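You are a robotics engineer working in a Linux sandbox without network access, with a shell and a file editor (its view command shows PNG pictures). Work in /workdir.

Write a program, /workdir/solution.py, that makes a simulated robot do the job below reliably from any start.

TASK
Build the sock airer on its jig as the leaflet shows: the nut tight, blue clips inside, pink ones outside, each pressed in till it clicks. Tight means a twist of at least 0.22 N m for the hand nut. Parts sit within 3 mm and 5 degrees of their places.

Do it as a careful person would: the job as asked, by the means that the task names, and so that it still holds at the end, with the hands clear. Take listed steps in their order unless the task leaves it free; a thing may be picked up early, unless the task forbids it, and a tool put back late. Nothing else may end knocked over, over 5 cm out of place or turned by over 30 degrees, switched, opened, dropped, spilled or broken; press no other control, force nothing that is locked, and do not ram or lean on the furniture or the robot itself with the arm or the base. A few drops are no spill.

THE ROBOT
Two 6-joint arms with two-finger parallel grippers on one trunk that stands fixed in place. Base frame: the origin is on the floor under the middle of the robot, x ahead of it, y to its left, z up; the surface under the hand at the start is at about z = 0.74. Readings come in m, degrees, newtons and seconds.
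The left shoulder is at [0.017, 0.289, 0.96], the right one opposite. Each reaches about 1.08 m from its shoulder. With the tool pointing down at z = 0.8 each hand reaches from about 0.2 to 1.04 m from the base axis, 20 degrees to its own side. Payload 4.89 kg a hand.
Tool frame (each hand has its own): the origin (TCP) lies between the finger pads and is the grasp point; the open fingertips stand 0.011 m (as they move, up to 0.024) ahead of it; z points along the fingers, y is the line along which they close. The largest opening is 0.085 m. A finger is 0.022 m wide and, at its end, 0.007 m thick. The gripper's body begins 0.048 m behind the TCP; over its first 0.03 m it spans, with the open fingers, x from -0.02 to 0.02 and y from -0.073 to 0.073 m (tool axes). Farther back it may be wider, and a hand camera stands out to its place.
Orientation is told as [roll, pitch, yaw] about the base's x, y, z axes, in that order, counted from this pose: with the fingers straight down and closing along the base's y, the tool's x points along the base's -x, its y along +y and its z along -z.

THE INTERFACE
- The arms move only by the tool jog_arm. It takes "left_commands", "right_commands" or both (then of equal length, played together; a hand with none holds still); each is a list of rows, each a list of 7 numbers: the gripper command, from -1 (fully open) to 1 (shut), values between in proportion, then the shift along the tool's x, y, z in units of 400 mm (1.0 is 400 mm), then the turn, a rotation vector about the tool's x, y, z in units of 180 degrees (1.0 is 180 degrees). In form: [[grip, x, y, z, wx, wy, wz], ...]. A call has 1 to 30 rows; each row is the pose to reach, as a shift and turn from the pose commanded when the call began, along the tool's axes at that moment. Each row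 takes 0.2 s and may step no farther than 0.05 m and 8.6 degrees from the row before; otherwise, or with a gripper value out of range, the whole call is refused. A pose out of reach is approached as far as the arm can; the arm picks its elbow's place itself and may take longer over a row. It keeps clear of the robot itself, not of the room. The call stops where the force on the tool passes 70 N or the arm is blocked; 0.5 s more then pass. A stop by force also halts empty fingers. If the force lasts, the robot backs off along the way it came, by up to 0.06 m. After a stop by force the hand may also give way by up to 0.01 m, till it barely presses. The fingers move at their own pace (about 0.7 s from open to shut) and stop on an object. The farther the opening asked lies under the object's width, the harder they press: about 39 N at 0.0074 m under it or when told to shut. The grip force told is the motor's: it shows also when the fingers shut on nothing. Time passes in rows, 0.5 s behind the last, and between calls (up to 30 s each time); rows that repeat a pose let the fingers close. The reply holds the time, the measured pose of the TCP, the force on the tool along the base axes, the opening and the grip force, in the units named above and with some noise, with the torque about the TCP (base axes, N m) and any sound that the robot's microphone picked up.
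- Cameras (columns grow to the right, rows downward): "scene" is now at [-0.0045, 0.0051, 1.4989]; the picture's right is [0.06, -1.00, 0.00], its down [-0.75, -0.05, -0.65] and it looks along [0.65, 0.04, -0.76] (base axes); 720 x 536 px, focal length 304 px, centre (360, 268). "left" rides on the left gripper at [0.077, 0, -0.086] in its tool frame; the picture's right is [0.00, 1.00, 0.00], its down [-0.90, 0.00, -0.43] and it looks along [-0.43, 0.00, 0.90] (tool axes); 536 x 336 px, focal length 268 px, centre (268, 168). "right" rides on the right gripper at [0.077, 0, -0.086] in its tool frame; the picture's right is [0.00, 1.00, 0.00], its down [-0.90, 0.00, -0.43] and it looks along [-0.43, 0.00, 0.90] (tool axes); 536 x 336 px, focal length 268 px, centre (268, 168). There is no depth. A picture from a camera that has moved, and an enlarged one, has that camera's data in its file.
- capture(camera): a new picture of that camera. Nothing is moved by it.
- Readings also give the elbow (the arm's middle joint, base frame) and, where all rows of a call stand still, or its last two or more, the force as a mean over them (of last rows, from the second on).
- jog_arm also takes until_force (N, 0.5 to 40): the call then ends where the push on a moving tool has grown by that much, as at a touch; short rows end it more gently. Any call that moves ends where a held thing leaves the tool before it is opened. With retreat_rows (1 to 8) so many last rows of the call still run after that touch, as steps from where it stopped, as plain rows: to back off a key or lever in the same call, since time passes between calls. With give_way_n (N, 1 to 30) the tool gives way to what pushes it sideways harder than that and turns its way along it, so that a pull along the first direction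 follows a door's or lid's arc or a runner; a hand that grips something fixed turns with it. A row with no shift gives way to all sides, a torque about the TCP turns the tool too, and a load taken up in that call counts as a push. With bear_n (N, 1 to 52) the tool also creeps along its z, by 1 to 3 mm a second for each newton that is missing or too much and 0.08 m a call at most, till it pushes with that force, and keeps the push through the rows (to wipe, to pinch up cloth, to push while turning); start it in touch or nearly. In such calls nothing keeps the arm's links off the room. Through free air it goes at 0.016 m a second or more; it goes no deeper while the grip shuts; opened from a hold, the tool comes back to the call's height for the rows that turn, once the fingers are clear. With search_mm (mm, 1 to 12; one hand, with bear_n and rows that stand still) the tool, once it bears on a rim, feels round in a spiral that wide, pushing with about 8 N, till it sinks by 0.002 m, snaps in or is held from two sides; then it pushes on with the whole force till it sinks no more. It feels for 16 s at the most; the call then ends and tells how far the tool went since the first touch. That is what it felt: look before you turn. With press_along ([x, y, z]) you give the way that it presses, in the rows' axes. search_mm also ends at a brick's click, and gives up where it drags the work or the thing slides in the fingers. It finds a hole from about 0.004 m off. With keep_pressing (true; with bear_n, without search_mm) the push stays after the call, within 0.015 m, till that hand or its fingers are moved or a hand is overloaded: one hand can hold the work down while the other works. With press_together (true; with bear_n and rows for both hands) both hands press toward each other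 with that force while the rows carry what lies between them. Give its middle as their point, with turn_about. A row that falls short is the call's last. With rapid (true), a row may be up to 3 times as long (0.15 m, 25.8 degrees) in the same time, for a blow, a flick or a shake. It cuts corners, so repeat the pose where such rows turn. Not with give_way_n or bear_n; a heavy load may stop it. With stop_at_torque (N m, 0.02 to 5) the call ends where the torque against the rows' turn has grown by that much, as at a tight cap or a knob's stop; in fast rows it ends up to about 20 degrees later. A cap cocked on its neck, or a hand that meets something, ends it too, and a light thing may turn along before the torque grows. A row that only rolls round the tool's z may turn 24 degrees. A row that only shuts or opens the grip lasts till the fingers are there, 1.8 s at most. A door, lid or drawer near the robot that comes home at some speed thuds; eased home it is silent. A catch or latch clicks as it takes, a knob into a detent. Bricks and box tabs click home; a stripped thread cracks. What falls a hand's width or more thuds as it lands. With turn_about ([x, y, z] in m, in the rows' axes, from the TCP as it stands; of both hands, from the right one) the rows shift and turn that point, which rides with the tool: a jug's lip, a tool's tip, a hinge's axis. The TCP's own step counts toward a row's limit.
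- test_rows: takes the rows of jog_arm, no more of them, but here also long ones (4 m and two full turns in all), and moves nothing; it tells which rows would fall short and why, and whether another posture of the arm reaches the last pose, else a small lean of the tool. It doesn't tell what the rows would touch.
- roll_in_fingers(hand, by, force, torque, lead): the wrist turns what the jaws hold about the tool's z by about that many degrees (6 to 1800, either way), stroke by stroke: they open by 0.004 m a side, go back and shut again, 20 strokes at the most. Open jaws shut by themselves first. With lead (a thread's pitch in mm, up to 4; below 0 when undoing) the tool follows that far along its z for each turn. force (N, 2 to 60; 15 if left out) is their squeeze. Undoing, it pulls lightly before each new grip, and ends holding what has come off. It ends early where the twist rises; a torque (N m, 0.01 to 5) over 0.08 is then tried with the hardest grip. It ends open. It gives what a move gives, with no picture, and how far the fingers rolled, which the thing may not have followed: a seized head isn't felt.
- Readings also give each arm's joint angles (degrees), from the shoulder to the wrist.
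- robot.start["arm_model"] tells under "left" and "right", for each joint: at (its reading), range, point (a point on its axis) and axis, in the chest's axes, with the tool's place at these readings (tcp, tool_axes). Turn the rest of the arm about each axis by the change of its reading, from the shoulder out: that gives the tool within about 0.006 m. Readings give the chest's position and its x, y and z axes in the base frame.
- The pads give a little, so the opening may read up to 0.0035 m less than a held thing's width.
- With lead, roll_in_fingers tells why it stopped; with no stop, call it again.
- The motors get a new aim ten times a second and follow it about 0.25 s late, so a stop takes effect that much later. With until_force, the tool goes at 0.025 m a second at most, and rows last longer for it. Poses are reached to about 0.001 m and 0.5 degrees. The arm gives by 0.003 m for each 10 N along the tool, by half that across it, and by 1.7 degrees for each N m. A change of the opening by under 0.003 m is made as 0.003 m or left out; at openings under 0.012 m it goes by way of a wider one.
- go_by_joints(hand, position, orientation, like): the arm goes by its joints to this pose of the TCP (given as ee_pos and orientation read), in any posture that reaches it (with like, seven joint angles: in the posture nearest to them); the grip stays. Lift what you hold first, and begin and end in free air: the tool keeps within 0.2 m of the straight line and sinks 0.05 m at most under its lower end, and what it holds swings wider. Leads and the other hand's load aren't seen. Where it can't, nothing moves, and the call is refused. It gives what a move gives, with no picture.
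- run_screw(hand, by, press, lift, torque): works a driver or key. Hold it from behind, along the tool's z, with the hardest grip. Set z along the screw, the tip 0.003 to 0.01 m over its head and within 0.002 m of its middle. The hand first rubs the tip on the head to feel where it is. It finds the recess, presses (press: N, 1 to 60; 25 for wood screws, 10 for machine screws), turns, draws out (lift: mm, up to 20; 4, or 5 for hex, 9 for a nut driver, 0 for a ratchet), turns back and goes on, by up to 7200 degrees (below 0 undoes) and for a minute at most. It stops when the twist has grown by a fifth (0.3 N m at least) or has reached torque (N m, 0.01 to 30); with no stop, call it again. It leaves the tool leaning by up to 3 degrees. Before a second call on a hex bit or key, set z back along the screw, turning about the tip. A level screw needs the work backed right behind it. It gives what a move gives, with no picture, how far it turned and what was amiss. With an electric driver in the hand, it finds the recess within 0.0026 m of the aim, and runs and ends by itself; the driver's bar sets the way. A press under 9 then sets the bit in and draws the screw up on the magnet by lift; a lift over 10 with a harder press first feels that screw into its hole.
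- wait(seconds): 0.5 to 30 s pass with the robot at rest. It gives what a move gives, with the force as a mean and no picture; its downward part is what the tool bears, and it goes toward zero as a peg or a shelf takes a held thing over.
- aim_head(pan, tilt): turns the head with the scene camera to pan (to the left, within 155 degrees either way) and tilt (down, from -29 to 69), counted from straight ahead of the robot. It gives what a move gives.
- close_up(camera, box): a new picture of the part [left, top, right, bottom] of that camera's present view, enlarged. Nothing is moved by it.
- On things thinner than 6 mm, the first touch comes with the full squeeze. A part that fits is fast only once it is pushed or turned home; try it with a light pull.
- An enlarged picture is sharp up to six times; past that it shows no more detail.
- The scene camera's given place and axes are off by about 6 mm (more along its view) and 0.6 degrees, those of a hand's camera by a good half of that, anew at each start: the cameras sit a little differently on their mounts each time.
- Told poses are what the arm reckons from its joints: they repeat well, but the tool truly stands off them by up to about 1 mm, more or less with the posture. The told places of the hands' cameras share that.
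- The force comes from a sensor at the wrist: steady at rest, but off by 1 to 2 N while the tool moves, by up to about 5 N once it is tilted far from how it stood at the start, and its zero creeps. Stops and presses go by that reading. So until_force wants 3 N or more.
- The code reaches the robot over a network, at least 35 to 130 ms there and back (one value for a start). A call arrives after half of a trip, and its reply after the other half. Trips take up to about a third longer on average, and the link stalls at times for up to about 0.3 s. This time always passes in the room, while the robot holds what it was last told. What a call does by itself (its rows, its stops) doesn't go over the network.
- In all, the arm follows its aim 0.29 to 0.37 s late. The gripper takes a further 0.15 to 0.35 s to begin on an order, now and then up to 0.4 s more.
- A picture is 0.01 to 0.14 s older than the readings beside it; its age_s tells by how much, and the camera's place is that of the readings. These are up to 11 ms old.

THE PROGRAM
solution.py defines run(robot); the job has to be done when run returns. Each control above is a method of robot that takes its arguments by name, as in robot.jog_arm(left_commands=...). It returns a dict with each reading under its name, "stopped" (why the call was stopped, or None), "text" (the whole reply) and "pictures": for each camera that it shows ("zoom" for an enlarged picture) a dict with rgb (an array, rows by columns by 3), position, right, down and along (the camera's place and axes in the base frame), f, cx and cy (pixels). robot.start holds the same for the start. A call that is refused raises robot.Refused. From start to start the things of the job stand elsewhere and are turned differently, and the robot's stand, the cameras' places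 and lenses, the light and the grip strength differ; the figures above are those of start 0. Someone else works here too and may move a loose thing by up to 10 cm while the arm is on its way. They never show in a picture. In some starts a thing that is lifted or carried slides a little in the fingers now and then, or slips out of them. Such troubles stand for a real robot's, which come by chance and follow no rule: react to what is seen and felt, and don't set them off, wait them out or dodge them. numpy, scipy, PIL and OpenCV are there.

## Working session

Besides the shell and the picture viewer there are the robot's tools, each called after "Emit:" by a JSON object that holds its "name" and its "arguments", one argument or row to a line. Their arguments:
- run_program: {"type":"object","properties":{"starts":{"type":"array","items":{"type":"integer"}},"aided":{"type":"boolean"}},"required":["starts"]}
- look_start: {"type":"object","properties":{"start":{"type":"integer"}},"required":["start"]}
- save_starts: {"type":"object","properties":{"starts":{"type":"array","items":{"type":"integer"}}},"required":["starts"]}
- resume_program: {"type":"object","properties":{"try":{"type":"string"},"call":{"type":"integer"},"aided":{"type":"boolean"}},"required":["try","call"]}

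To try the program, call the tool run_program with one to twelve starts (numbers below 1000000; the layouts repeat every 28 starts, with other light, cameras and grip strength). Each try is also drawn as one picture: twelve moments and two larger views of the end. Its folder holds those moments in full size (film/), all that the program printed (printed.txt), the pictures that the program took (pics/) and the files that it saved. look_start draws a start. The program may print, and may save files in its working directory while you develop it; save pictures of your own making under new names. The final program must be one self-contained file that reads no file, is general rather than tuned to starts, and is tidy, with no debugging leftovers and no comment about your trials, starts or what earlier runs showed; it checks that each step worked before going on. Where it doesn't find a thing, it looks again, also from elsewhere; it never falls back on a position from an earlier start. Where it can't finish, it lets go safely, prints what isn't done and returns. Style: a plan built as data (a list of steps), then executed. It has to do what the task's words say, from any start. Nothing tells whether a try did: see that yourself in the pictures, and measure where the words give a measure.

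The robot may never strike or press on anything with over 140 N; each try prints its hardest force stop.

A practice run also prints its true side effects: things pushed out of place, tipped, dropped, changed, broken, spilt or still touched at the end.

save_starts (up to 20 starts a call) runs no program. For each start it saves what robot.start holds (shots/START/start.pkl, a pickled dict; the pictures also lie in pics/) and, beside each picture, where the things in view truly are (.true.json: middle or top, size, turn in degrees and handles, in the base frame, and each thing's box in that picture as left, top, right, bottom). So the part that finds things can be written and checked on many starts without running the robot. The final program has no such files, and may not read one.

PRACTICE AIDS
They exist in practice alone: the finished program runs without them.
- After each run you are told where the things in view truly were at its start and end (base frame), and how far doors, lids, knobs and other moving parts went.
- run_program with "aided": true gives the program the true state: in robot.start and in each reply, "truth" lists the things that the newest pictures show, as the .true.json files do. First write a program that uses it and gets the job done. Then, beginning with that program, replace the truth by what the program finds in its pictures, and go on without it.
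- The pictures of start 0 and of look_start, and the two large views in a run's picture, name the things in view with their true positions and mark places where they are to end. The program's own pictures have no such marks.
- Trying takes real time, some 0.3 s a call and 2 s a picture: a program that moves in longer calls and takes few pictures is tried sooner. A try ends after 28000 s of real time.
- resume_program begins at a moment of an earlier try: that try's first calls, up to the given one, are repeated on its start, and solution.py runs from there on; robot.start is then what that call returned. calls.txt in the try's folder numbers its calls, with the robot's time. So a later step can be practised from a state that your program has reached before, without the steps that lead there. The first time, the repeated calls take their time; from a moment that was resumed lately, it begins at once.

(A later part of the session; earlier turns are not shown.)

```bash
cd /workdir && ls -la . src dev && wc -l src/*.py && cat src/10_geometry.py
```

```text
.:
total 116
drwxr-xr-x 10 agent agent  4096 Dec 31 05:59 .
drwxr-xr-x 22 root  root   4096 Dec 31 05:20 ..
drwxr-xr-x  2 agent agent  4096 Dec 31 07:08 __pycache__
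drwxr-xr-x  2 agent agent  4096 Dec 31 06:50 dev
drwxr-xr-x  2 agent agent  4096 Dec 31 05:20 pics
drwxr-xr-x 42 agent agent  4096 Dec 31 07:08 runs
drwxr-xr-x 30 agent agent  4096 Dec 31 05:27 shots
-rw-r--r--  1 agent agent 71513 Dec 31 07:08 solution.py
drwxr-xr-x  2 agent agent  4096 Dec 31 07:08 src
drwxr-xr-x  3 agent agent  4096 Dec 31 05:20 start0
drwxr-xr-x  2 agent agent  4096 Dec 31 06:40 tmp

dev:
total 80
drwxr-xr-x  2 agent agent 4096 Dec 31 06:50 .
drwxr-xr-x 10 agent agent 4096 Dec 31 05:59 ..
-rw-r--r--  1 agent agent 2538 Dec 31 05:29 base0.py
-rwxr-xr-x  1 agent agent  199 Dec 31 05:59 build.sh
-rw-r--r--  1 agent agent 3745 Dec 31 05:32 core0.py
-rw-r--r--  1 agent agent 7148 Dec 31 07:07 debug.py
-rw-r--r--  1 agent agent  577 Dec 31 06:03 ed.py
-rw-r--r--  1 agent agent 1539 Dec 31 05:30 lay.py
-rw-r--r--  1 agent agent 1969 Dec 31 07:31 lib.py
-rw-r--r--  1 agent agent  620 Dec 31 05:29 mont.py
-rw-r--r--  1 agent agent  546 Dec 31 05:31 mount.py
-rw-r--r--  1 agent agent 2503 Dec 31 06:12 plan_test.py
-rwxr-xr-x  1 agent agent  286 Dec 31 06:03 resume.sh
-rw-r--r--  1 agent agent  542 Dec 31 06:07 show.py
-rw-r--r--  1 agent agent 1401 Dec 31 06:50 sum.py
-rw-r--r--  1 agent agent 1111 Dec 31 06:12 try1.py
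-rw-r--r--  1 agent agent 2634 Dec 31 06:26 try2.py
-rw-r--r--  1 agent agent  511 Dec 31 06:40 try3.py
-rw-r--r--  1 agent agent 3086 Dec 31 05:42 vis0.py

src:
total 88
drwxr-xr-x  2 agent agent  4096 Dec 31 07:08 .
drwxr-xr-x 10 agent agent  4096 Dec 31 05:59 ..
-rw-r--r--  1 agent agent  9879 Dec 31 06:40 10_geometry.py
-rw-r--r--  1 agent agent 11696 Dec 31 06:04 20_vision.py
-rw-r--r--  1 agent agent  9216 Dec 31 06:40 30_hand.py
-rw-r--r--  1 agent agent 10101 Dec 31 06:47 40_bench.py
-rw-r--r--  1 agent agent  4891 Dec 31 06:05 50_parts.py
-rw-r--r--  1 agent agent 11067 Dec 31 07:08 60_handling.py
-rw-r--r--  1 agent agent  6012 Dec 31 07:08 70_steps.py
-rw-r--r--  1 agent agent  1503 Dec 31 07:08 80_plan.py
  247 src/10_geometry.py
  233 src/20_vision.py
  187 src/30_hand.py
  216 src/40_bench.py
  102 src/50_parts.py
  220 src/60_handling.py
  135 src/70_steps.py
   41 src/80_plan.py
 1381 total
"""Builds the sock airer on its jig: six arms, the hand nut, six blue and six pink clips.

Each hand camera is calibrated on the hub. Parts are found by colour and measured by fitting
their edges: where they lie, in the fingers, and once more where they were put.
Poses are 4 x 4 matrices, lengths are in metres and angles in degrees.
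"""
import copy
import itertools
from collections import namedtuple

import cv2
import numpy as np
from scipy.optimize import least_squares
from scipy.spatial.transform import Rotation

MM = 0.001
UP = np.array([0.0, 0.0, 1.0])


class Trouble(Exception):
    """Something did not go as planned; the step may be tried again."""


class NoWay(Trouble):
    """A hand cannot get to a place; nothing has moved."""


# ---------------------------------------------------------------- poses

def pose(position=(0, 0, 0), axes=np.eye(3)):
    T = np.eye(4)
    T[:3, :3], T[:3, 3] = axes, position
    return T


def turn(axes, degrees):
    return pose(axes=Rotation.from_euler(axes, degrees, degrees=True).as_matrix())


def shift(x=0.0, y=0.0, z=0.0):
    return pose((x, y, z))


def raised(T, height):
    return shift(z=height) @ T


def inv(T):
    return pose(-T[:3, :3].T @ T[:3, 3], T[:3, :3].T)


def apply(T, points):
    return np.asarray(points) @ T[:3, :3].T + T[:3, 3]


def nudge(v):
    """The pose for three shifts and a rotation vector."""
    return pose(v[:3], cv2.Rodrigues(np.radians(np.asarray(v[3:6], float)))[0])


def twist(T):
    """The inverse of nudge."""
    return np.r_[T[:3, 3], Rotation.from_matrix(T[:3, :3]).as_rotvec(degrees=True)]


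def apart(A, B):
    """The distance and the angle between two poses."""
    cosine = (np.trace(A[:3, :3].T @ B[:3, :3]) - 1) / 2
    return np.linalg.norm(A[:3, 3] - B[:3, 3]), np.degrees(np.arccos(np.clip(cosine, -1, 1)))


def unit(v):
    return v / np.maximum(np.linalg.norm(v, axis=-1, keepdims=True), 1e-12)


def tilt_of(T):
    return np.degrees(np.arccos(np.clip(T[2, 2], -1, 1)))


def bearing(v):
    return np.degrees(np.arctan2(v[1], v[0]))


def levelled(T):
    return pose(T[:3, 3]) @ turn("z", bearing(T[:3, 0]))


# ---------------------------------------------------------------- shapes

def polygon(radius, sides, x=0.0):
    angles = np.arange(sides) * 2 * np.pi / sides
    return np.c_[x + radius * np.cos(angles), radius * np.sin(angles)]


def rectangle(x0, x1, y0, y1):
    return np.array([(x0, y0), (x1, y0), (x1, y1), (x0, y1)], float)


def prism(outline, low, high, frame=np.eye(4)):
    """The planes of a convex solid, sides first. The outline runs anticlockwise, in mm."""
    corners = np.asarray(outline) * MM
    out = unit(np.roll(corners, -1, 0) - corners)[:, ::-1] * (1, -1)
    sides = np.c_[out, np.zeros(len(out)), -(out * corners).sum(1)]
    return np.vstack([sides, (0, 0, 1, -high * MM), (0, 0, -1, low * MM)]) @ inv(frame)


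def edge(a, b, face, wall, depth, spacing, frame=np.eye(4)):
    """Samples of a straight edge given in mm: point, direction, both normals, the wall's depth.

    An edge is used where it is an outline, or where its wall shows some pixels wide.
    """
    a, b = np.array(a, float), np.array(b, float)
    count = max(1, int(np.linalg.norm(b - a) / spacing))
    points = apply(frame, np.linspace(a, b, count + 2)[1:-1] * MM)
    vectors = unit(np.array([b - a, face, wall], float)) @ frame[:3, :3].T
    return np.c_[points, np.tile(np.r_[vectors.ravel(), depth * MM], (count, 1))]


def rim(outline, z, depth, spacing, frame=np.eye(4)):
    """The edges round a face that looks up; a hole's outline runs clockwise."""
    return np.vstack([edge((*a, z), (*b, z), UP, (b[1] - a[1], a[0] - b[0], 0), depth, spacing, frame)
                      for a, b in zip(outline, np.roll(outline, -1, 0))])


def hidden(points, eye, solids, inset=0.0):
    """Which points a solid hides from the eye."""
    result = np.zeros(len(points), bool)
    for planes in solids:
        start = points @ planes[:, :3].T + planes[:, 3] + inset
        rate = (eye - points) @ planes[:, :3].T + 1e-15
        crossing = -start / rate
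        enter = np.where(rate < 0, crossing, 0).max(1).clip(0)
        result |= enter < np.where(rate > 0, crossing, 1).min(1).clip(None, 1)
    return result


def clearance(balls, solids):
    """The least gap between balls (centre, radius) and solids."""
    least = np.inf
    middle = balls[:, :3].mean(0)
    size = (np.linalg.norm(balls[:, :3] - middle, axis=1) + balls[:, 3]).max()
    for planes in solids:
        if (planes[:, :3] @ middle + planes[:, 3]).max() - size > least:
            continue
        outside = balls[:, :3] @ planes[:, :3].T + planes[:, 3]
        side, cap = outside[:, :-2].max(1), outside[:, -2:].max(1)
        gap = np.where((side > 0) & (cap > 0), np.hypot(side, cap), np.maximum(side, cap))
        least = min(least, (gap - balls[:, 3]).min())
    return least


def balls_at(T, balls):
    return np.c_[apply(T, balls[:, :3]), balls[:, 3]]


class Shape:
    """A rigid thing: edges to look for, solids that hide and obstruct, and balls that fill it."""

    def __init__(self, name, edges, solids, balls=(), key=(0, 0, 0), width=0, depth=0, grips=(0,), lean=0,
                 symmetry=360):
        self.name, self.edges, self.solids = name, np.vstack(edges), solids
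        self.points = self.edges[::3, :3]
        self.balls = np.array(balls, float).reshape(-1, 4) * MM
        self.key = np.array(key) * MM       # the point that has to meet its seat
        self.width = width * MM             # between the fingers, along its y
        self.depth = depth * MM             # how far down the fingertips may reach
        self.grips = np.array(grips) * MM   # where along its x it may be taken, the best first
        self.lean = lean                    # how far the tool may lean while it is built in
        self.symmetry = symmetry            # the least turn that leaves it the same

    def solids_at(self, T, margin=0.0):
        back = inv(T)
        return [planes @ back - (0, 0, 0, margin) for planes in self.solids]


DEEP = 1e6
OVER = turn("x", 180)

# The jig with the hub. Origin: on the hub's axis, at the level where the arms lie; x through a pin.
JIG_HEIGHT, PIN_RADIUS, PIN_HEIGHT, STUD_HEIGHT = 78 * MM, 26 * MM, 11 * MM, 26.3 * MM
WEDGE = np.array([(22.22, -2.32), (40.35, -13.13), (40.35, 13.13), (22.22, 2.32)])
SLOTS = [turn("z", 60 * k) for k in range(6)]
JIG = Shape(
    "jig",
    [rim(WEDGE, 9, DEEP, 2.5, slot @ turn("z", 30)) for slot in SLOTS]
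    + [rim(polygon(3.07, 10, 26), 10.25, DEEP, 9, slot) for slot in SLOTS]
    + [rim(polygon(68.05, 80)[::-1], 0, 6, 9)],
    [prism(WEDGE, 0, 9, slot @ turn("z", 30)) for slot in SLOTS]
    + [prism(polygon(4.5, 8), 0, 26.3), prism(polygon(145, 24), -6, 0), prism(polygon(155, 24), -78, -6)])

# An arm. Origin: the middle of its ribbed face; x from the pin's hole toward the outer end.
ARM_HEIGHT = 12 * MM
PIN_HOLE, CLIP_HOLES = -55 * MM, {"blue": -3 * MM, "pink": 51 * MM}
ARM_FACES = (np.eye(4), shift(z=-ARM_HEIGHT) @ OVER)
ARM = Shape(
    "arm",
    [rim(rectangle(-63, 63, -8, 8), 0, 12, 2.5, face) for face in ARM_FACES]
    + [rim(polygon(radius, 20, x)[::-1], 0, DEEP, 9, face)
       for face in ARM_FACES for x, radius in ((-55, 3.47), (-3, 2.92), (51, 2.92))],
    [prism(rectangle(-63, 63, -8, 8), -12, 0),
     prism(rectangle(-35, -15, -3, 3), 0, 2.5), prism(rectangle(9, 39, -3, 3), 0, 2.5)],
    [(x, y, -6, 6.5) for x in range(-57, 58, 19) for y in (-3, 3)],
    key=(-55, 0, -12), width=16, depth=10, grips=(-8, 8, -22, 24, 40, -40, 56, -56), lean=30)

# The hand nut, taken as round. Origin: the middle of the knob's top.
NUT_HEIGHT, NUT_PITCH = 24 * MM, 1.25
NUT = Shape(
    "nut",
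    [rim(polygon(16.75, 48), 0, 20, 9), rim(polygon(4.24, 30)[::-1], 0, DEEP, 9),
     rim(polygon(38.1, 60), -20, 4, 9), rim(polygon(38.1, 60), 24, 4, 9, OVER)],
    [prism(polygon(16.9, 16), -20, 0), prism(polygon(38.1, 20), -24, -20)],
    [(x, y, -22, 3) for x, y in polygon(36, 16)] + [(0, 0, -11, 13)],
    key=(0, 0, -24), width=33.5, depth=17.5, symmetry=30)

# A clip. Origin: the middle of its jaws' end; the stud points along -z, y is across its flat sides.
CLIP_HEIGHT, CLIP_STUD = 55 * MM, 8 * MM
CLIP_SIDES = [turn("z", yaw) @ turn("x", 90) for yaw in (0, 180)]
CLIP_JAWS = np.array([(6.7, -22), (5.6, -4.5), (3.6, 0), (-3.6, 0), (-5.6, -4.5), (-6.7, -22)])
CLIP_LEGS = np.array([(10.6, -47), (6.7, -22), (-6.7, -22), (-10.6, -47)])


def clip_edges(side):
    """The edges of one half of a clip."""
    profile = [(10.6, -47), (6.7, -22), (5.6, -4.5), (3.6, 0)]
    long = [edge((*a, z), (*b, z), (0, 0, z), (b[1] - a[1], a[0] - b[0], 0), 0, 1.0, side)
            for a, b in zip(profile, profile[1:]) for z in (-6, 6)]
    corners = [((10.6, -47), (25, 3.9, 0), (0, -1, 0)), ((3.6, 0), (0, 1, 0), (4.5, 2, 0)), ((0.55, 0), (0, 1, 0), (-1, 0, 0))]
    return np.vstack(long + [edge((*at, -5), (*at, 5), face, wall, 0, 0.6, side) for at, face, wall in corners])


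CLIP = Shape(
    "clip",
    [clip_edges(side) for side in CLIP_SIDES],
    [prism(CLIP_JAWS, -6, 6, CLIP_SIDES[0]), prism(CLIP_LEGS, -6, 6, CLIP_SIDES[0]),
     prism(polygon(6.5, 12), -55, -51), prism(polygon(2.5, 8), -63, -47)],
    [(0, 0, -7, 8), (0, 0, -23, 9), (0, 0, -41, 12), (0, 0, -53, 7), (0, 0, -60, 3)],
    key=(0, 0, -63), width=12, depth=21, lean=36, symmetry=180)

# The board in which the clips stand. Origin: the middle of its top.
BOARD_HEIGHT = 15 * MM
BOARD = Shape("board", [rim(rectangle(-72, 72, -90, 90), 0, 15, 4)], [prism(rectangle(-72, 72, -90, 90), -15, 0)])
BOARD_HOLES = np.array([(x, y, 0) for x in (-52, 0, 52) for y in (-69, -23, 23, 69)]) * MM

# The leaflet on its stand, with a margin. Origin: the middle of its lower edge; it leans toward x.
LEAFLET = prism([(-20, 0), (250, 0), (170, 285), (140, 285)], -235, 235, turn("x", 90))
```

```bash
cd /workdir && cat src/20_vision.py
```

```text
# ---------------------------------------------------------------- pictures

COLOURS = {  # tests on log(red / green) and log(blue / green), with the table's grey at zero
    "green": lambda a, b: (a < -0.22) & (b < 0.02 + 0.2 * a),
    "blue": lambda a, b: (a < -0.25) & (b > 0.17),
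    "pink": lambda a, b: (a > 0.28) & (b > -0.13),
    "yellow": lambda a, b: (a > -0.05) & (b < -0.42 - 1.2 * np.maximum(a, 0.1)),
    "wood": lambda a, b: (a > 0.1) & (b < -0.2) & (b > -0.42 - 1.2 * a),
    None: lambda a, b: np.ones(a.shape, bool),
}


def chroma(rgb):
    logs = np.log(rgb + 4.0)
    return np.stack([logs[..., 0] - logs[..., 1], logs[..., 2] - logs[..., 1]], -1)


def grey_of(picture):
    """The camera's colour cast, from the greyish middle of a picture."""
    rgb = cv2.blur(picture["rgb"].astype(np.float32), (5, 5))
    rgb = rgb[len(rgb) // 8:len(rgb) * 2 // 3]
    tint = chroma(rgb)
    return np.median(tint[(rgb.min(2) > 30) & (np.abs(tint).max(2) < 0.3)], 0)


def lookup(image, pixels):
    pixels = pixels.astype(np.float32)
    return cv2.remap(image, pixels[..., 0], pixels[..., 1], cv2.INTER_LINEAR)


class View:
    """A picture, the pose of its camera and the solids that may stand in its way."""

    def __init__(self, picture, grey, camera=None, blockers=()):
        axes = np.array([picture["right"], picture["down"], picture["along"]]).T
        self.told = pose(picture["position"], Rotation.from_matrix(axes).as_matrix())
        self.camera = self.told if camera is None else camera
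        self.f, self.centre = picture["f"], np.array([picture["cx"], picture["cy"]]) - 0.5
        self.image = cv2.GaussianBlur(picture["rgb"].astype(np.float32), (0, 0), 0.8)
        self.grey, self.blockers = grey, list(blockers)

    def behind(self, solids):
        """The same view with more in its way."""
        view = copy.copy(self)
        view.blockers = self.blockers + solids
        return view

    def project(self, points, camera=None):
        local = apply(inv(self.camera if camera is None else camera), points)
        return self.centre + self.f * local[..., :2] / np.maximum(local[..., 2:], 1e-3)

    def on_level(self, pixels, z):
        """Where the rays through these pixels meet the level z."""
        rays = np.c_[(pixels - self.centre) / self.f, np.ones(len(pixels))] @ self.camera[:3, :3].T
        return self.camera[:3, 3] + rays * (z - self.camera[2, 3]) / np.minimum(rays[:, 2:], -1e-3)

    def within(self, pixels, margin=5):
        return ((pixels > margin) & (pixels < np.array(self.image.shape[1::-1]) - margin - 1)).all(-1)

    def scale(self, points):
        """Pixels to the metre at these points."""
        return self.f / np.maximum(apply(inv(self.camera), points)[..., 2], 1e-3)

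    def has_colour(self, rgb, colour):
        tint = chroma(rgb) - self.grey
        return COLOURS[colour](tint[..., 0], tint[..., 1]) & (rgb.max(-1) > 18)

    def mask(self, colour):
        return self.has_colour(self.image, colour).astype(np.float32)

    def shows(self, points):
        return self.within(self.project(points)) & ~hidden(points, self.camera[:3, 3], self.blockers)

    def edges(self, shape, T):
        """The shape's edge samples that this view shows: points, directions, ways out, creases."""
        E, eye = shape.edges, apply(inv(T), self.camera[:3, 3])
        sight = unit(eye - E[:, :3])
        face, wall = (E[:, 6:9] * sight).sum(1), (E[:, 9:12] * sight).sum(1)
        world = apply(T, E[:, :3])
        wide = wall * E[:, 12] * self.scale(world) > 4
        keep = np.where(wall > 0, wide | (face <= 0) & (E[:, 12] == 0), face > 0)
        keep &= self.shows(world) & ~hidden(E[:, :3], eye, shape.solids, 0.3 * MM)
        out = np.where(face[:, None] > 0, E[:, 9:12], E[:, 6:9])
        crease = (face > 0) & (wall > 0) & (E[:, 6:9] @ T[2, :3] > 0.7)
        return E[keep, :3], E[keep, 3:6], out[keep], crease[keep]

    def normals(self, T, points, along, out):
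        """Pixels and outward picture normals of edge samples."""
        pixels, ahead, beyond = self.project(apply(T, [points, points + along * 1e-4, points + out * 1e-4]))
        normals = unit(ahead - pixels)[:, ::-1] * (1, -1)
        return pixels, normals * np.sign(((beyond - pixels) * normals).sum(1))[:, None]

    def best_of(self, shape, colour, poses, slack):
        """Of many like poses, the one whose edges lie within slack of the strongest contrasts."""
        unblocked = copy.copy(self)
        unblocked.blockers = []
        points, along, out, _ = unblocked.edges(shape, poses[len(poses) // 2])
        if len(points) < 8:
            return poses[len(poses) // 2]
        reach = max(2.0, slack * self.scale(poses[0][:3, 3]))
        pixels, normals = np.array([self.normals(T, points, along, out) for T in poses]).swapaxes(0, 1)
        inner, outer = (lookup(self.image, pixels + normals * side) for side in (-reach, reach))
        contrast = np.linalg.norm(inner - outer, axis=2) / (np.linalg.norm(inner, axis=2) + 20)
        score = contrast.clip(0, 0.3) * self.has_colour(inner, colour) * self.within(pixels, reach)
        return poses[score.sum(1).argmax()]

    def match(self, shape, colour, T, slack):
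        """Picture edges near the shape's: model points, pixels, normals, and how many were sought."""
        points, along, out, crease = self.edges(shape, T)
        if not len(points):
            return points, np.zeros((0, 2)), np.zeros((0, 2)), 0
        pixels, normals = self.normals(T, points, along, out)
        reach = max(3, int(slack * self.scale(apply(T, points)).mean()))
        steps = np.arange(-reach - 3, reach + 4)
        line = pixels[:, None] + normals[:, None] * steps[:, None]
        beside = normals[:, None, ::-1] * (1, -1)
        profile = np.mean([lookup(self.image, line + beside * k) for k in (-1.5, 0, 1.5)], 0)
        change = profile[:, 3:-1] - profile[:, 1:-3]
        slope = np.linalg.norm(change, axis=2)
        before, peak, after = slope[:, :-2], slope[:, 1:-1], slope[:, 2:]
        valid = (peak > before) & (peak >= after) & (peak > 5) & self.within(line[:, 3:-3], 3)
        valid &= self.has_colour(profile[:, :-6], colour) & ~(crease[:, None] & (change[:, 1:-1].sum(2) > 0))
        score = valid * peak * np.exp(-(steps[3:-3] / reach) ** 2)
        found = np.flatnonzero(score.max(1) > 0)
        at = found, score.argmax(1)[found]
        offset = steps[3:-3][at[1]] + 0.5 * (before[at] - after[at]) / (before[at] - 2 * peak[at] + after[at])
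        return points[found], pixels[found] + normals[found] * offset[:, None], normals[found], len(points)

    def misses(self, matches, T, camera=None):
        """How far, in pixels, matched edges lie from those of the shape at T."""
        points, pixels, normals, _ = matches
        return ((self.project(apply(T, points), camera) - pixels) * normals).sum(1)

    def fit(self, shape, colour, T, play, slack=2.5 * MM, anchor=None):
        """The pose near T that fits the picture, and the share of its edges that were seen.

        play tells how far each of the six coordinates may be expected to lie from the anchor.
        """
        anchor = T if anchor is None else anchor
        play = np.asarray(play) * (MM, MM, MM, 1, 1, 1)
        x = twist(inv(anchor) @ T) / play
        for share in (1, 0.7, 0.4, 0.25, 0.15, 0.1):
            matches = self.match(shape, colour, T, slack * share)
            if len(matches[0]) < 12:
                return T, 0.0
            soft = max(0.7, 0.3 * slack * share * self.scale(T[:3, 3]))
            x = least_squares(lambda v: np.r_[softened(self.misses(matches, anchor @ nudge(v * play)), soft), v],
                              x, method="lm", diff_step=None, max_nfev=60).x
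            T = anchor @ nudge(x * play)
        limit = max(1.2, 0.25 * MM * self.scale(T[:3, 3]))
        return T, (np.abs(self.misses(matches, T)) < limit).sum() / matches[3]

    def plan(self, colour, z):
        """The colour's mask laid on the level z, as a map of the table."""
        grid = np.dstack([*MAP, np.full(MAP[0].shape, z)])
        plan = lookup(self.mask(colour), self.project(grid).clip(-9, 9999))
        plan[plan > 0] *= self.shows(grid[plan > 0])
        return plan


CELL = 2 * MM
MAP = np.meshgrid(np.arange(0.2, 1.3, CELL), np.arange(-0.8, 0.9, CELL))


def on_map(cells):
    return np.array([MAP[0][0, 0], MAP[1][0, 0]]) + np.asarray(cells) * CELL


def softened(misses, soft):
    """Residuals whose squares make a Cauchy loss, so that stray edges count little."""
    return np.sign(misses) * soft * np.sqrt(np.log1p((misses / soft) ** 2))


def spread(T, xs=(0,), ys=(0,), zs=(0,), pitches=(0,), yaws=(0,)):
    """A grid of poses round T, in mm and degrees along its own axes."""
    return [T @ nudge((x * MM, y * MM, z * MM, 0, pitch, yaw))
            for x, y, z, pitch, yaw in itertools.product(xs, ys, zs, pitches, yaws)]


def span(reach, step):
    return np.arange(-reach, reach + step / 2, step)


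def spot_jig(view, z):
    """The middle of the wooden disc with the pale hub in it, or None."""
    radius = np.hypot(*np.meshgrid(span(0.15, CELL), span(0.15, CELL)))
    ring, hub = (radius > 0.048) & (radius < 0.13), radius < 0.04
    score = cv2.filter2D(view.plan("wood", z), -1, (ring / ring.sum() - hub / hub.sum()).astype(np.float32))
    _, best, _, cell = cv2.minMaxLoc(score)
    return np.r_[on_map(cell), z] if best > 0.45 else None


def spot_leaflet(view, table):
    """The pose at which the leaflet's outline is lighter inside than outside all round, or None."""
    paper = np.log(cv2.morphologyEx(view.image.mean(2), cv2.MORPH_CLOSE, np.ones((7, 7))) + 5)
    sheet = shift(z=0.005) @ turn("y", -60)
    outline = rim(rectangle(0, 305, -215, 215), 0, 0, 50, sheet)
    places = np.dstack([*MAP, np.full(MAP[0].shape, table)])[::5, 150::5].reshape(-1, 1, 3)
    found, best = None, 0.75
    for yaw in span(45, 3):
        inner, outer = (lookup(paper, view.project(places + apply(turn("z", yaw), outline[:, :3] + outline[:, 9:12] * side)))
                        for side in (-0.011, 0.011))
        score = ((inner - outer) / 0.15).clip(-1, 1).mean(1)
        if score.max() > best:
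            found, best = pose(places[score.argmax(), 0]) @ turn("z", yaw), score.max()
    return found


def spot_patches(plan, length, width, least=0.5):
    """The places (x, y, yaw) at which a map holds patches of this size."""
    rows, columns = np.nonzero(plan > 0.5)
    if len(rows) * CELL ** 2 < least * length * width:
        return []
    half = int((np.hypot(length, width) / 2 + 0.012) / CELL)
    corner = np.maximum((columns.min() - half, rows.min() - half), 0)
    plan = plan[corner[1]:rows.max() + half, corner[0]:columns.max() + half].copy()
    grid = np.dstack(np.meshgrid(span(half, 1), span(half, 1))) * CELL
    yaws, kernels, found = np.arange(0, 180, 5), [], []
    for yaw in yaws:
        outside = (np.abs(grid @ turn("z", yaw)[:2, :2]) - (length / 2, width / 2)).max(2)
        inside, round_it = outside < 0, (outside > 0.003) & (outside < 0.012)
        kernels.append((inside / inside.sum() - 0.6 * round_it / round_it.sum()).astype(np.float32))
    while len(found) < 12:
        scores = np.array([cv2.filter2D(plan, -1, kernel, borderType=cv2.BORDER_CONSTANT) for kernel in kernels])
        k, row, column = np.unravel_index(scores.argmax(), scores.shape)
        if scores.max() < least:
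            break
        found.append((*on_map(corner + (column, row)), yaws[k]))
        box = cv2.boxPoints(((float(column), float(row)), (length / CELL + 4, width / CELL + 4), float(yaws[k])))
        cv2.fillConvexPoly(plan, box.round().astype(np.int32), 0)
    return found
```

```bash
cd /workdir && cat src/30_hand.py src/40_bench.py
```

```text
# ---------------------------------------------------------------- the robot

DOWNWARD = turn("y", 180)
CAMERA_MOUNT = pose((0.077, 0, -0.086)) @ turn("y", -25.49) @ turn("z", 90)
GAZE = np.array([-0.225, 0, 0.974])  # a line of sight, in the tool's axes, that is clear of the fingers
FULL_OPENING, FINGERTIP = 0.085, 0.0245
ROLL_LIMIT = 171
POSE_STEP, TURN_STEP = 1 * MM, 0.5   # the arm takes its aim in these steps


class Hand:
    """One arm with its gripper and camera."""

    def __init__(self, robot, name):
        self.robot, self.name, self.reading = robot, name, robot.start
        self.opening, self.load, self.hold, self.heard = FULL_OPENING, None, None, ""
        self.mount, self.grey = CAMERA_MOUNT, grey_of(robot.start["pictures"][name])
        self.field = View(robot.start["pictures"][name], self.grey)
        model = robot.start["arm_model"][name]
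        point, axis, tcp = np.array(model["point"]), np.array(model["axis"]), np.array(model["tcp"])
        self.shoulder = point[0] + robot.start["chest position"]
        self.upper_arm = np.linalg.norm(np.cross(point[3] - point[1], axis[1]))
        self.forearm = np.linalg.norm(np.cross(point[4] - point[3], axis[1]))
        self.tool_length = abs((tcp - point[5]) @ axis[6])
        self.wrist_length = abs((tcp - point[5]) @ axis[5])
        self.offset = (point[5] - point[0]) @ axis[1]
        self.rest = pose((0.36, 0.6 * np.sign(self.shoulder[1]), 1.08)) @ DOWNWARD

    def read(self, what):
        return self.reading[f"{self.name}_{what}"]

    @property
    def pose(self):
        return pose(self.read("ee_pos")) @ turn("xyz", self.read("orientation")) @ DOWNWARD

    @property
    def force(self):
        return np.array(self.read("ft_force"))

    # Kinematics

    def wrist(self, position, pointing):
        """The wrist's two centres, the axis between them and the normal of the arm's plane."""
        outer = position - self.tool_length * pointing
        x, y, _ = outer - self.shoulder
        heading = np.arctan2(y, x) - np.arcsin(np.clip(self.offset / np.hypot(x, y), -1, 1))
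        normal = np.array([-np.sin(heading), np.cos(heading), 0])
        axis = unit(np.cross(pointing, normal))
        return outer, outer - self.wrist_length * axis, axis, normal

    def roll(self, T):
        axis = self.wrist(T[:3, 3], T[:3, 2])[2]
        return np.degrees(np.arctan2(-T[:3, 1] @ axis, -T[:3, 0] @ axis))

    def posed(self, position, pointing, roll):
        axis = self.wrist(position, pointing)[2]
        return pose(position, np.c_[-axis, np.cross(axis, pointing), pointing]) @ nudge((0, 0, 0, 0, 0, -roll))

    def spare_reach(self, T):
        _, inner, _, normal = self.wrist(T[:3, 3], T[:3, 2])
        length = np.linalg.norm(inner - self.offset * normal - self.shoulder)
        return min(self.upper_arm + self.forearm - 8 * MM - length, length - 0.2)

    def reaches(self, T, spare=0.0):
        return self.spare_reach(T) >= spare and abs(self.roll(T)) < ROLL_LIMIT - 500 * spare

    def body(self, T, width):
        """Balls that fill the fingers, the gripper, its camera and the wrist."""
        half = width / MM / 2
        side = [(x, half + 3.5, 18.5, 6) for x in (-5, 5)] + [(x, half + 7, z, 7.5) for x in (-5, 5) for z in (10, -4)]
        side += [(0, half + 17, -27, 15), (0, half + 26, -44, 16), (0, 0.4 * half + 44, -68, 19), (0, 25, -92, 22)]
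        middle = [(0, 0, -70, 23), (83, 0, -99, 21), (55, 0, -114, 14), (-43, 0, -101, 26)]
        middle += [(0, 0, z, 45) for z in (-128, -165, -205)]
        balls = np.array(side + [(x, -y, z, r) for x, y, z, r in side] + middle) * MM
        outer, inner, _, normal = self.wrist(T[:3, 3], T[:3, 2])
        joints = [outer, inner] + [inner - k * self.offset * normal for k in (0.5, 1, 1.3)]
        joints += [joints[3] + k * (self.shoulder - joints[3]) for k in (0.12, 0.24)]
        return np.vstack([balls_at(T, balls), np.c_[joints, np.full(len(joints), 0.065)]])

    def line(self, start, goal, step):
        """Poses from start to goal, with the wrist rolling the way that its range allows."""
        rolls = self.roll(start), self.roll(goal)
        count = max(1, int(np.ceil(apart(start, goal)[0] / step)), int(abs(rolls[1] - rolls[0]) / 8))
        while True:
            path = [self.posed(start[:3, 3] * (1 - k) + goal[:3, 3] * k, unit(start[:3, 2] * (1 - k) + goal[:3, 2] * k),
                               rolls[0] * (1 - k) + rolls[1] * k) for k in np.linspace(0, 1, count + 1)]
            widest = max(apart(a, b)[1] for a, b in zip(path, path[1:]))
            if widest < 7.8 or count > 200:
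                return path[1:]
            count = int(count * widest / 7.8) + 1

    # Motion

    def order(self, control, **arguments):
        """Calls one of the robot's controls and notes what was heard; returns why it stopped early, or None."""
        try:
            self.reading = control(**arguments)
        except self.robot.Refused as refusal:
            raise Trouble(f"the robot refused an order: {refusal}")
        self.heard += "".join(line for line in self.reading["text"].splitlines() if line.startswith("heard"))
        return self.reading["stopped"]

    def play(self, path, **options):
        """Runs through the poses; returns why the arm stopped early, or None."""
        grip = float(np.clip(1 - 2 * self.opening / FULL_OPENING, -1, 1))
        for first in range(0, len(path), 30):
            here = inv(self.pose)
            rows = [[grip, *(twist(here @ T) / (0.4, 0.4, 0.4, 180, 180, 180)).tolist()] for T in path[first:first + 30]]
            if self.order(self.robot.jog_arm, **{f"{self.name}_commands": rows}, **options):
                return self.reading["stopped"]
        return None

    def follow(self, path):
        stopped = self.play(path)
        distance, angle = apart(self.pose, path[-1])
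        if stopped or distance > 0.012 or angle > 3:
            raise Trouble(f"the {self.name} hand did not get where it was sent: {stopped}")

    def move(self, goal, step=0.02):
        if not self.reaches(goal, -4 * MM):
            raise Trouble(f"a pose is out of the {self.name} hand's reach")
        self.follow(self.line(self.pose, goal, step))

    def settle(self, goal, key=(0, 0, 0)):
        """Brings the key point (in the tool's axes) as near to its place as the arm's steps allow."""
        target = apply(goal, key)
        for _ in range(4):
            here = self.pose
            nearest = np.round(twist(goal @ inv(here))[3:] / TURN_STEP)
            options = []
            for extra in itertools.product((0, -1, 1), repeat=3):
                T = pose(here[:3, 3], nudge(np.r_[0, 0, 0, (nearest + extra) * TURN_STEP])[:3, :3] @ here[:3, :3])
                options.append(pose(np.round((target - apply(T, key)) / POSE_STEP) * POSE_STEP) @ T)

            def cost(T):
                return np.linalg.norm((apply(T, key) - target) * (1, 1, 0.3)) + 0.5 * MM * apart(T, goal)[1] ** 2

            best = min(options, key=cost)
            if cost(here) < cost(best) + 0.2 * MM:
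                return
            self.move(best)

    def feel(self, way, force, step=2 * MM):
        """Shifts the tool until it meets this force; returns whether it did."""
        count = max(1, int(np.ceil(np.linalg.norm(way) / step)))
        path = [pose(np.asarray(way) * k) @ self.pose for k in np.linspace(0, 1, min(count, 30) + 1)[1:]]
        return self.play(path, until_force=force) is not None

    def grip(self, opening):
        if opening != self.opening:
            self.opening = opening
            self.play([self.pose] * 2)

    def pause(self):
        self.order(self.robot.wait, seconds=0.5)

    # Sight

    def blockers(self):
        """Solids for the fingers and the palm."""
        T, half = self.pose, self.read("grip_width") / MM / 2
        tip = 25.5 - 13 * (half / 42.5) ** 3
        solids = [prism(rectangle(-21, 21, -70, 70), -90, -47, T)]
        for side in (T, T @ turn("z", 180)):
            solids += [prism(rectangle(-12, 12, half + 0.6, half + 15), -20, tip, side),
                       prism(rectangle(-17, 17, min(half + 0.6, 20), half + 45), -50, tip - 39, side)]
        return solids

    def snap(self, points=None, margin=0.008):
        """A new view from the hand's camera, enlarged to these points if any are given."""
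        whole = self.field
        whole.camera = camera = self.pose @ self.mount
        size = np.array(whole.image.shape[1::-1], float)
        zoom = 1.0
        if points is not None:
            pixels, room = whole.project(points), margin * whole.scale(points)[:, None]
            low, high = (pixels - room).min(0).clip(0, size), (pixels + room).max(0).clip(0, size)
            zoom = min(6.0, (size / np.maximum(high - low, 1)).min())
        if zoom < 1.1:
            picture = self.robot.capture(camera=self.name)["pictures"][self.name]
        else:
            corner = ((low + high - size / zoom) / 2).clip(0, size - size / zoom)
            box = np.r_[corner, corner + size / zoom].tolist()
            picture = self.robot.close_up(camera=self.name, box=box)["pictures"]["zoom"]
        return View(picture, self.grey, camera, self.blockers())


# ---------------------------------------------------------------- the workplace

TABLE = 0.74
FREE = 0.02  # the gap kept in travelling

# How far a fit may move a thing, in mm and degrees along its own axes.
LYING = (20, 20, 0.01, 0.01, 0.01, 10)
KNOWN = (1, 2, 0.01, 0.01, 0.01, 0.5)


class Part:
    """A thing on the table, where it was last seen, and whether it is built in."""

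    def __init__(self, shape, colour, T, fixed=False):
        self.shape, self.colour, self.pose, self.fixed = shape, colour, T, fixed

    def __str__(self):
        return f"{self.colour or 'airer'} {self.shape.name}"

    @property
    def points(self):
        return apply(self.pose, self.shape.points)


class Bench:
    """What is known of the table, and how the hands get about on it."""

    def __init__(self, robot):
        self.robot = robot
        self.hands = [Hand(robot, "left"), Hand(robot, "right")]
        self.table = TABLE
        self.jig = self.leaflet = None
        self.home = None  # the hub's pose as it was found
        self.parts = []
        self.ground = []  # points at which things were seen to lie on the table
        self.built = {}   # the part that each finished step put in
        self.route = []   # the grasps planned for the part in hand

    def loose(self, shape, colour):
        held = [hand.load for hand in self.hands]
        return [p for p in self.parts if (p.shape, p.colour) == (shape, colour) and not p.fixed and p not in held]

    def solids(self, without=(), margin=0.0):
        """Everything that stands on the table, but for these parts and those in a hand."""
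        skipped = [*without, *(hand.load for hand in self.hands)]
        solids = [] if self.leaflet is None else [LEAFLET @ inv(self.leaflet)]
        return solids + [s for p in self.parts if p not in skipped for s in p.shape.solids_at(p.pose, margin)]

    def swung(self, T, angle):
        """A pose turned about the hub's axis."""
        return self.jig.pose @ turn("z", angle) @ inv(self.jig.pose) @ T

    def gap(self, balls, solids):
        return min(clearance(balls, solids), (balls[:, 2] - balls[:, 3]).min() - self.table)

    def room(self, hand, poses):
        """The least gap that the hand and its load keep in passing these poses."""
        balls = [hand.body(T, hand.read("grip_width")) for T in poses]
        if hand.load:
            balls += [balls_at(T @ hand.hold, hand.load.shape.balls) for T in poses]
        return self.gap(np.vstack(balls), self.solids())

    def way(self, hand, goal):
        """A free path to the goal: straight if possible, else over the things between."""
        start = hand.pose
        tightest = self.room(hand, [start, goal]) - 1.5 * MM

        def above(T, height, inward=0):
            T = raised(T, max(0.0, self.table + height - T[2, 3]))
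            step = unit((hand.shoulder - T[:3, 3]) * (1, 1, 0)) * 0.005
            return next((P for P in (pose(step * k) @ T for k in range(inward, 60)) if hand.spare_reach(P) > 0), T)

        def free(a, b, wanted):
            path = [a] + hand.line(a, b, 0.012)
            between = [T for T in path if min(apart(T, start)[0], apart(T, goal)[0]) > 0.025]
            return (min(map(hand.spare_reach, path)) > -4 * MM and self.room(hand, path) >= min(wanted, tightest)
                    and (not between or self.room(hand, between) >= wanted))

        if free(start, goal, 0.006 if apart(start, goal)[0] < 0.12 else FREE):
            stops = [start, goal]
        else:
            for wanted, inward, height in itertools.product((FREE, 0.006), (0, 30), np.arange(0.1, 0.4, 0.04)):
                stops = [start, above(start, height), above(start, height, inward),
                         above(goal, height, inward), above(goal, height), goal]
                gaps = [min(tightest, 1 * MM), wanted, wanted, wanted, min(tightest, 1 * MM)]
                if all(free(stops[k], stops[k + 1], gaps[k]) for k in (1, 3, 2, 0, 4)):
                    break
            else:
                raise NoWay(f"the {hand.name} hand has no free way")
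        legs = [(a, b) for a, b in zip(stops, stops[1:]) if not np.allclose(a, b)]
        return [T for a, b in legs for T in hand.line(a, b, 0.03 if hand.load else 0.04) + [b]] or [goal]

    def go(self, hand, goal):
        """Takes a hand to a pose in free air, with the other one out of the way."""
        for other in self.hands:
            if other is not hand:
                self.park(other)
        hand.follow(self.way(hand, goal))

    def park(self, hand):
        if apart(hand.pose, hand.rest)[0] > 0.02:
            hand.follow(self.way(hand, hand.rest))

    def viewpoint(self, hand, points, distance, roll=None, pointing=-UP):
        """The free pose, nearest to this roll and pointing, from which the camera sees the points."""
        middle, solids = points.mean(0), self.solids([p for p in self.parts if not p.fixed])
        roll = hand.roll(hand.pose) if roll is None else roll
        pointings = [pointing] + [leaning(tilt, bearing(middle - hand.shoulder) + swing)
                                  for tilt in (10, 20, 30, 40, 50) for swing in (0, -40, 40, -80, 80)]
        options = []
        for z, r in itertools.product(pointings, [roll, *span(150, 50)]):
            T = hand.posed(middle, z, r)
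            T = pose(middle - apply(T, hand.mount[:3, 3] + GAZE * distance)) @ T
            if hand.reaches(T, 0.005):
                unseen = hidden(points, apply(T, hand.mount[:3, 3]), solids, 2 * MM).mean()
                options.append((100 * np.linalg.norm(z - pointing) + 0.15 * abs(r - roll) + 200 * unseen, T))
        for _, T in sorted(options, key=lambda option: option[0]):
            if self.room(hand, [T]) > 0.025:
                return T
        raise NoWay(f"the {hand.name} hand finds no place to look from")

    def nearer_hand(self, place):
        return min(self.hands, key=lambda hand: np.linalg.norm(place - hand.shoulder))

    def head_view(self):
        for hand in self.hands:
            self.park(hand)
        picture = self.robot.capture(camera="scene")["pictures"]["scene"]
        return View(picture, grey_of({"rgb": picture["rgb"][len(picture["rgb"]) // 3:, 180:-180]}))


def leaning(tilt, heading):
    """The direction that is so far from straight down, toward this heading."""
    return apply(turn("yz", (-tilt, heading)), -UP)


def find_jig(bench):
    """Finds the jig and the leaflet with the head."""
    for pan, tilt in ((0, 48), (20, 45), (-20, 45), (0, 60)):
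        bench.robot.aim_head(pan=pan, tilt=tilt)
        view = bench.head_view()
        middle = spot_jig(view, bench.table + JIG_HEIGHT)
        if bench.jig is None and middle is not None:
            bench.jig = Part(JIG, None, pose(middle), fixed=True)
            bench.parts.append(bench.jig)
        if bench.leaflet is None:
            bench.leaflet = spot_leaflet(view, bench.table)
        if bench.jig and bench.leaflet is not None:
            return
    if not bench.jig:
        raise Trouble("the jig is not to be seen")


def solve_mount(views, poses, level=None):
    """The jig's pose and the camera's error that agree best with several views of the hub."""
    play = np.array([20 * MM] * 3 + [0.2, 0.2, 10] + [5 * MM] * 3 + [0.5] * 3)
    anchor, x = levelled(poses[0]), np.zeros(12)
    if level is not None:
        anchor[2, 3], play[2] = level, 0.01 * MM
    matches = [view.match(JIG, None, T, 0.5 * MM) for view, T in zip(views, poses)]

    def misses(v):
        jig, error = anchor @ nudge((v * play)[:6]), nudge((v * play)[6:])
        return np.concatenate([view.misses(m, jig, view.told @ error) for view, m in zip(views, matches)])

    for soft in (20, 3, 1):
        x = least_squares(lambda v: np.r_[softened(misses(v), soft), 5 * v], x, method="lm").x
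    if np.median(np.abs(misses(x))) > 1.0:
        raise Trouble("the views of the hub disagree")
    return levelled(anchor @ nudge((x * play)[:6])), CAMERA_MOUNT @ nudge((x * play)[6:])


def feel_level(bench, hand):
    """The level of the jig's ring, by a light touch."""
    middle = bench.jig.pose[:3, 3]
    place = middle + 0.105 * unit((hand.shoulder - middle) * (1, 1, 0))
    hand.grip(0.02)
    bench.go(hand, hand.posed(place + UP * (FINGERTIP + 0.009), -UP, hand.roll(hand.pose)))
    touched = hand.feel(-UP * 0.018, 4, 0.8 * MM)
    hand.pause()
    level = hand.pose[2, 3] - FINGERTIP
    hand.move(raised(hand.pose, 0.04))
    if not touched:
        raise Trouble("the jig is not where it was seen")
    return level


def calibrate(bench, side):
    """Measures the hub from several sides, and with it how the hand's camera sits."""
    hand = next(hand for hand in bench.hands if hand.name == side)
    hand.grip(FULL_OPENING)
    jig, views, poses = bench.jig.pose, [], []
    outward = bearing(jig[:3, 3] - hand.shoulder)
    for roll, tilt, swing in ((0, 20, 0), (-70, 25, 80), (-150, 0, 0), (-70, 25, -60),
                              (70, 25, -80), (150, 0, 0), (70, 25, 60)):
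        points = apply(jig, JIG.points)
        bench.go(hand, bench.viewpoint(hand, points, 0.19, roll, leaning(tilt, outward + swing)))
        view = hand.snap(points, 0.02 if views else 0.05)
        guess = jig
        if not views:
            middle = spot_jig(view, jig[2, 3])
            guess = jig if middle is None else pose(middle, jig[:3, :3])
            guess = view.best_of(JIG, None, spread(guess, span(6, 2), span(6, 2), yaws=span(30, 4)), 2 * MM)
        guess = view.best_of(JIG, None, spread(guess, span(18, 1.5), span(18, 1.5)), 2 * MM)
        T, seen = view.fit(JIG, None, guess, (20, 20, 10, 1, 1, 5), 3 * MM)
        if seen > 0.6:
            jig = jig if views else T
            views.append(view)
            poses.append(T)
    if len(views) < 5:
        raise Trouble(f"the {side} camera does not make out the hub")
    bench.jig.pose, hand.mount = solve_mount(views, poses)
    bench.jig.pose, hand.mount = solve_mount(views, poses, feel_level(bench, hand))
    bench.home, bench.table = bench.jig.pose, bench.jig.pose[2, 3] - JIG_HEIGHT
```

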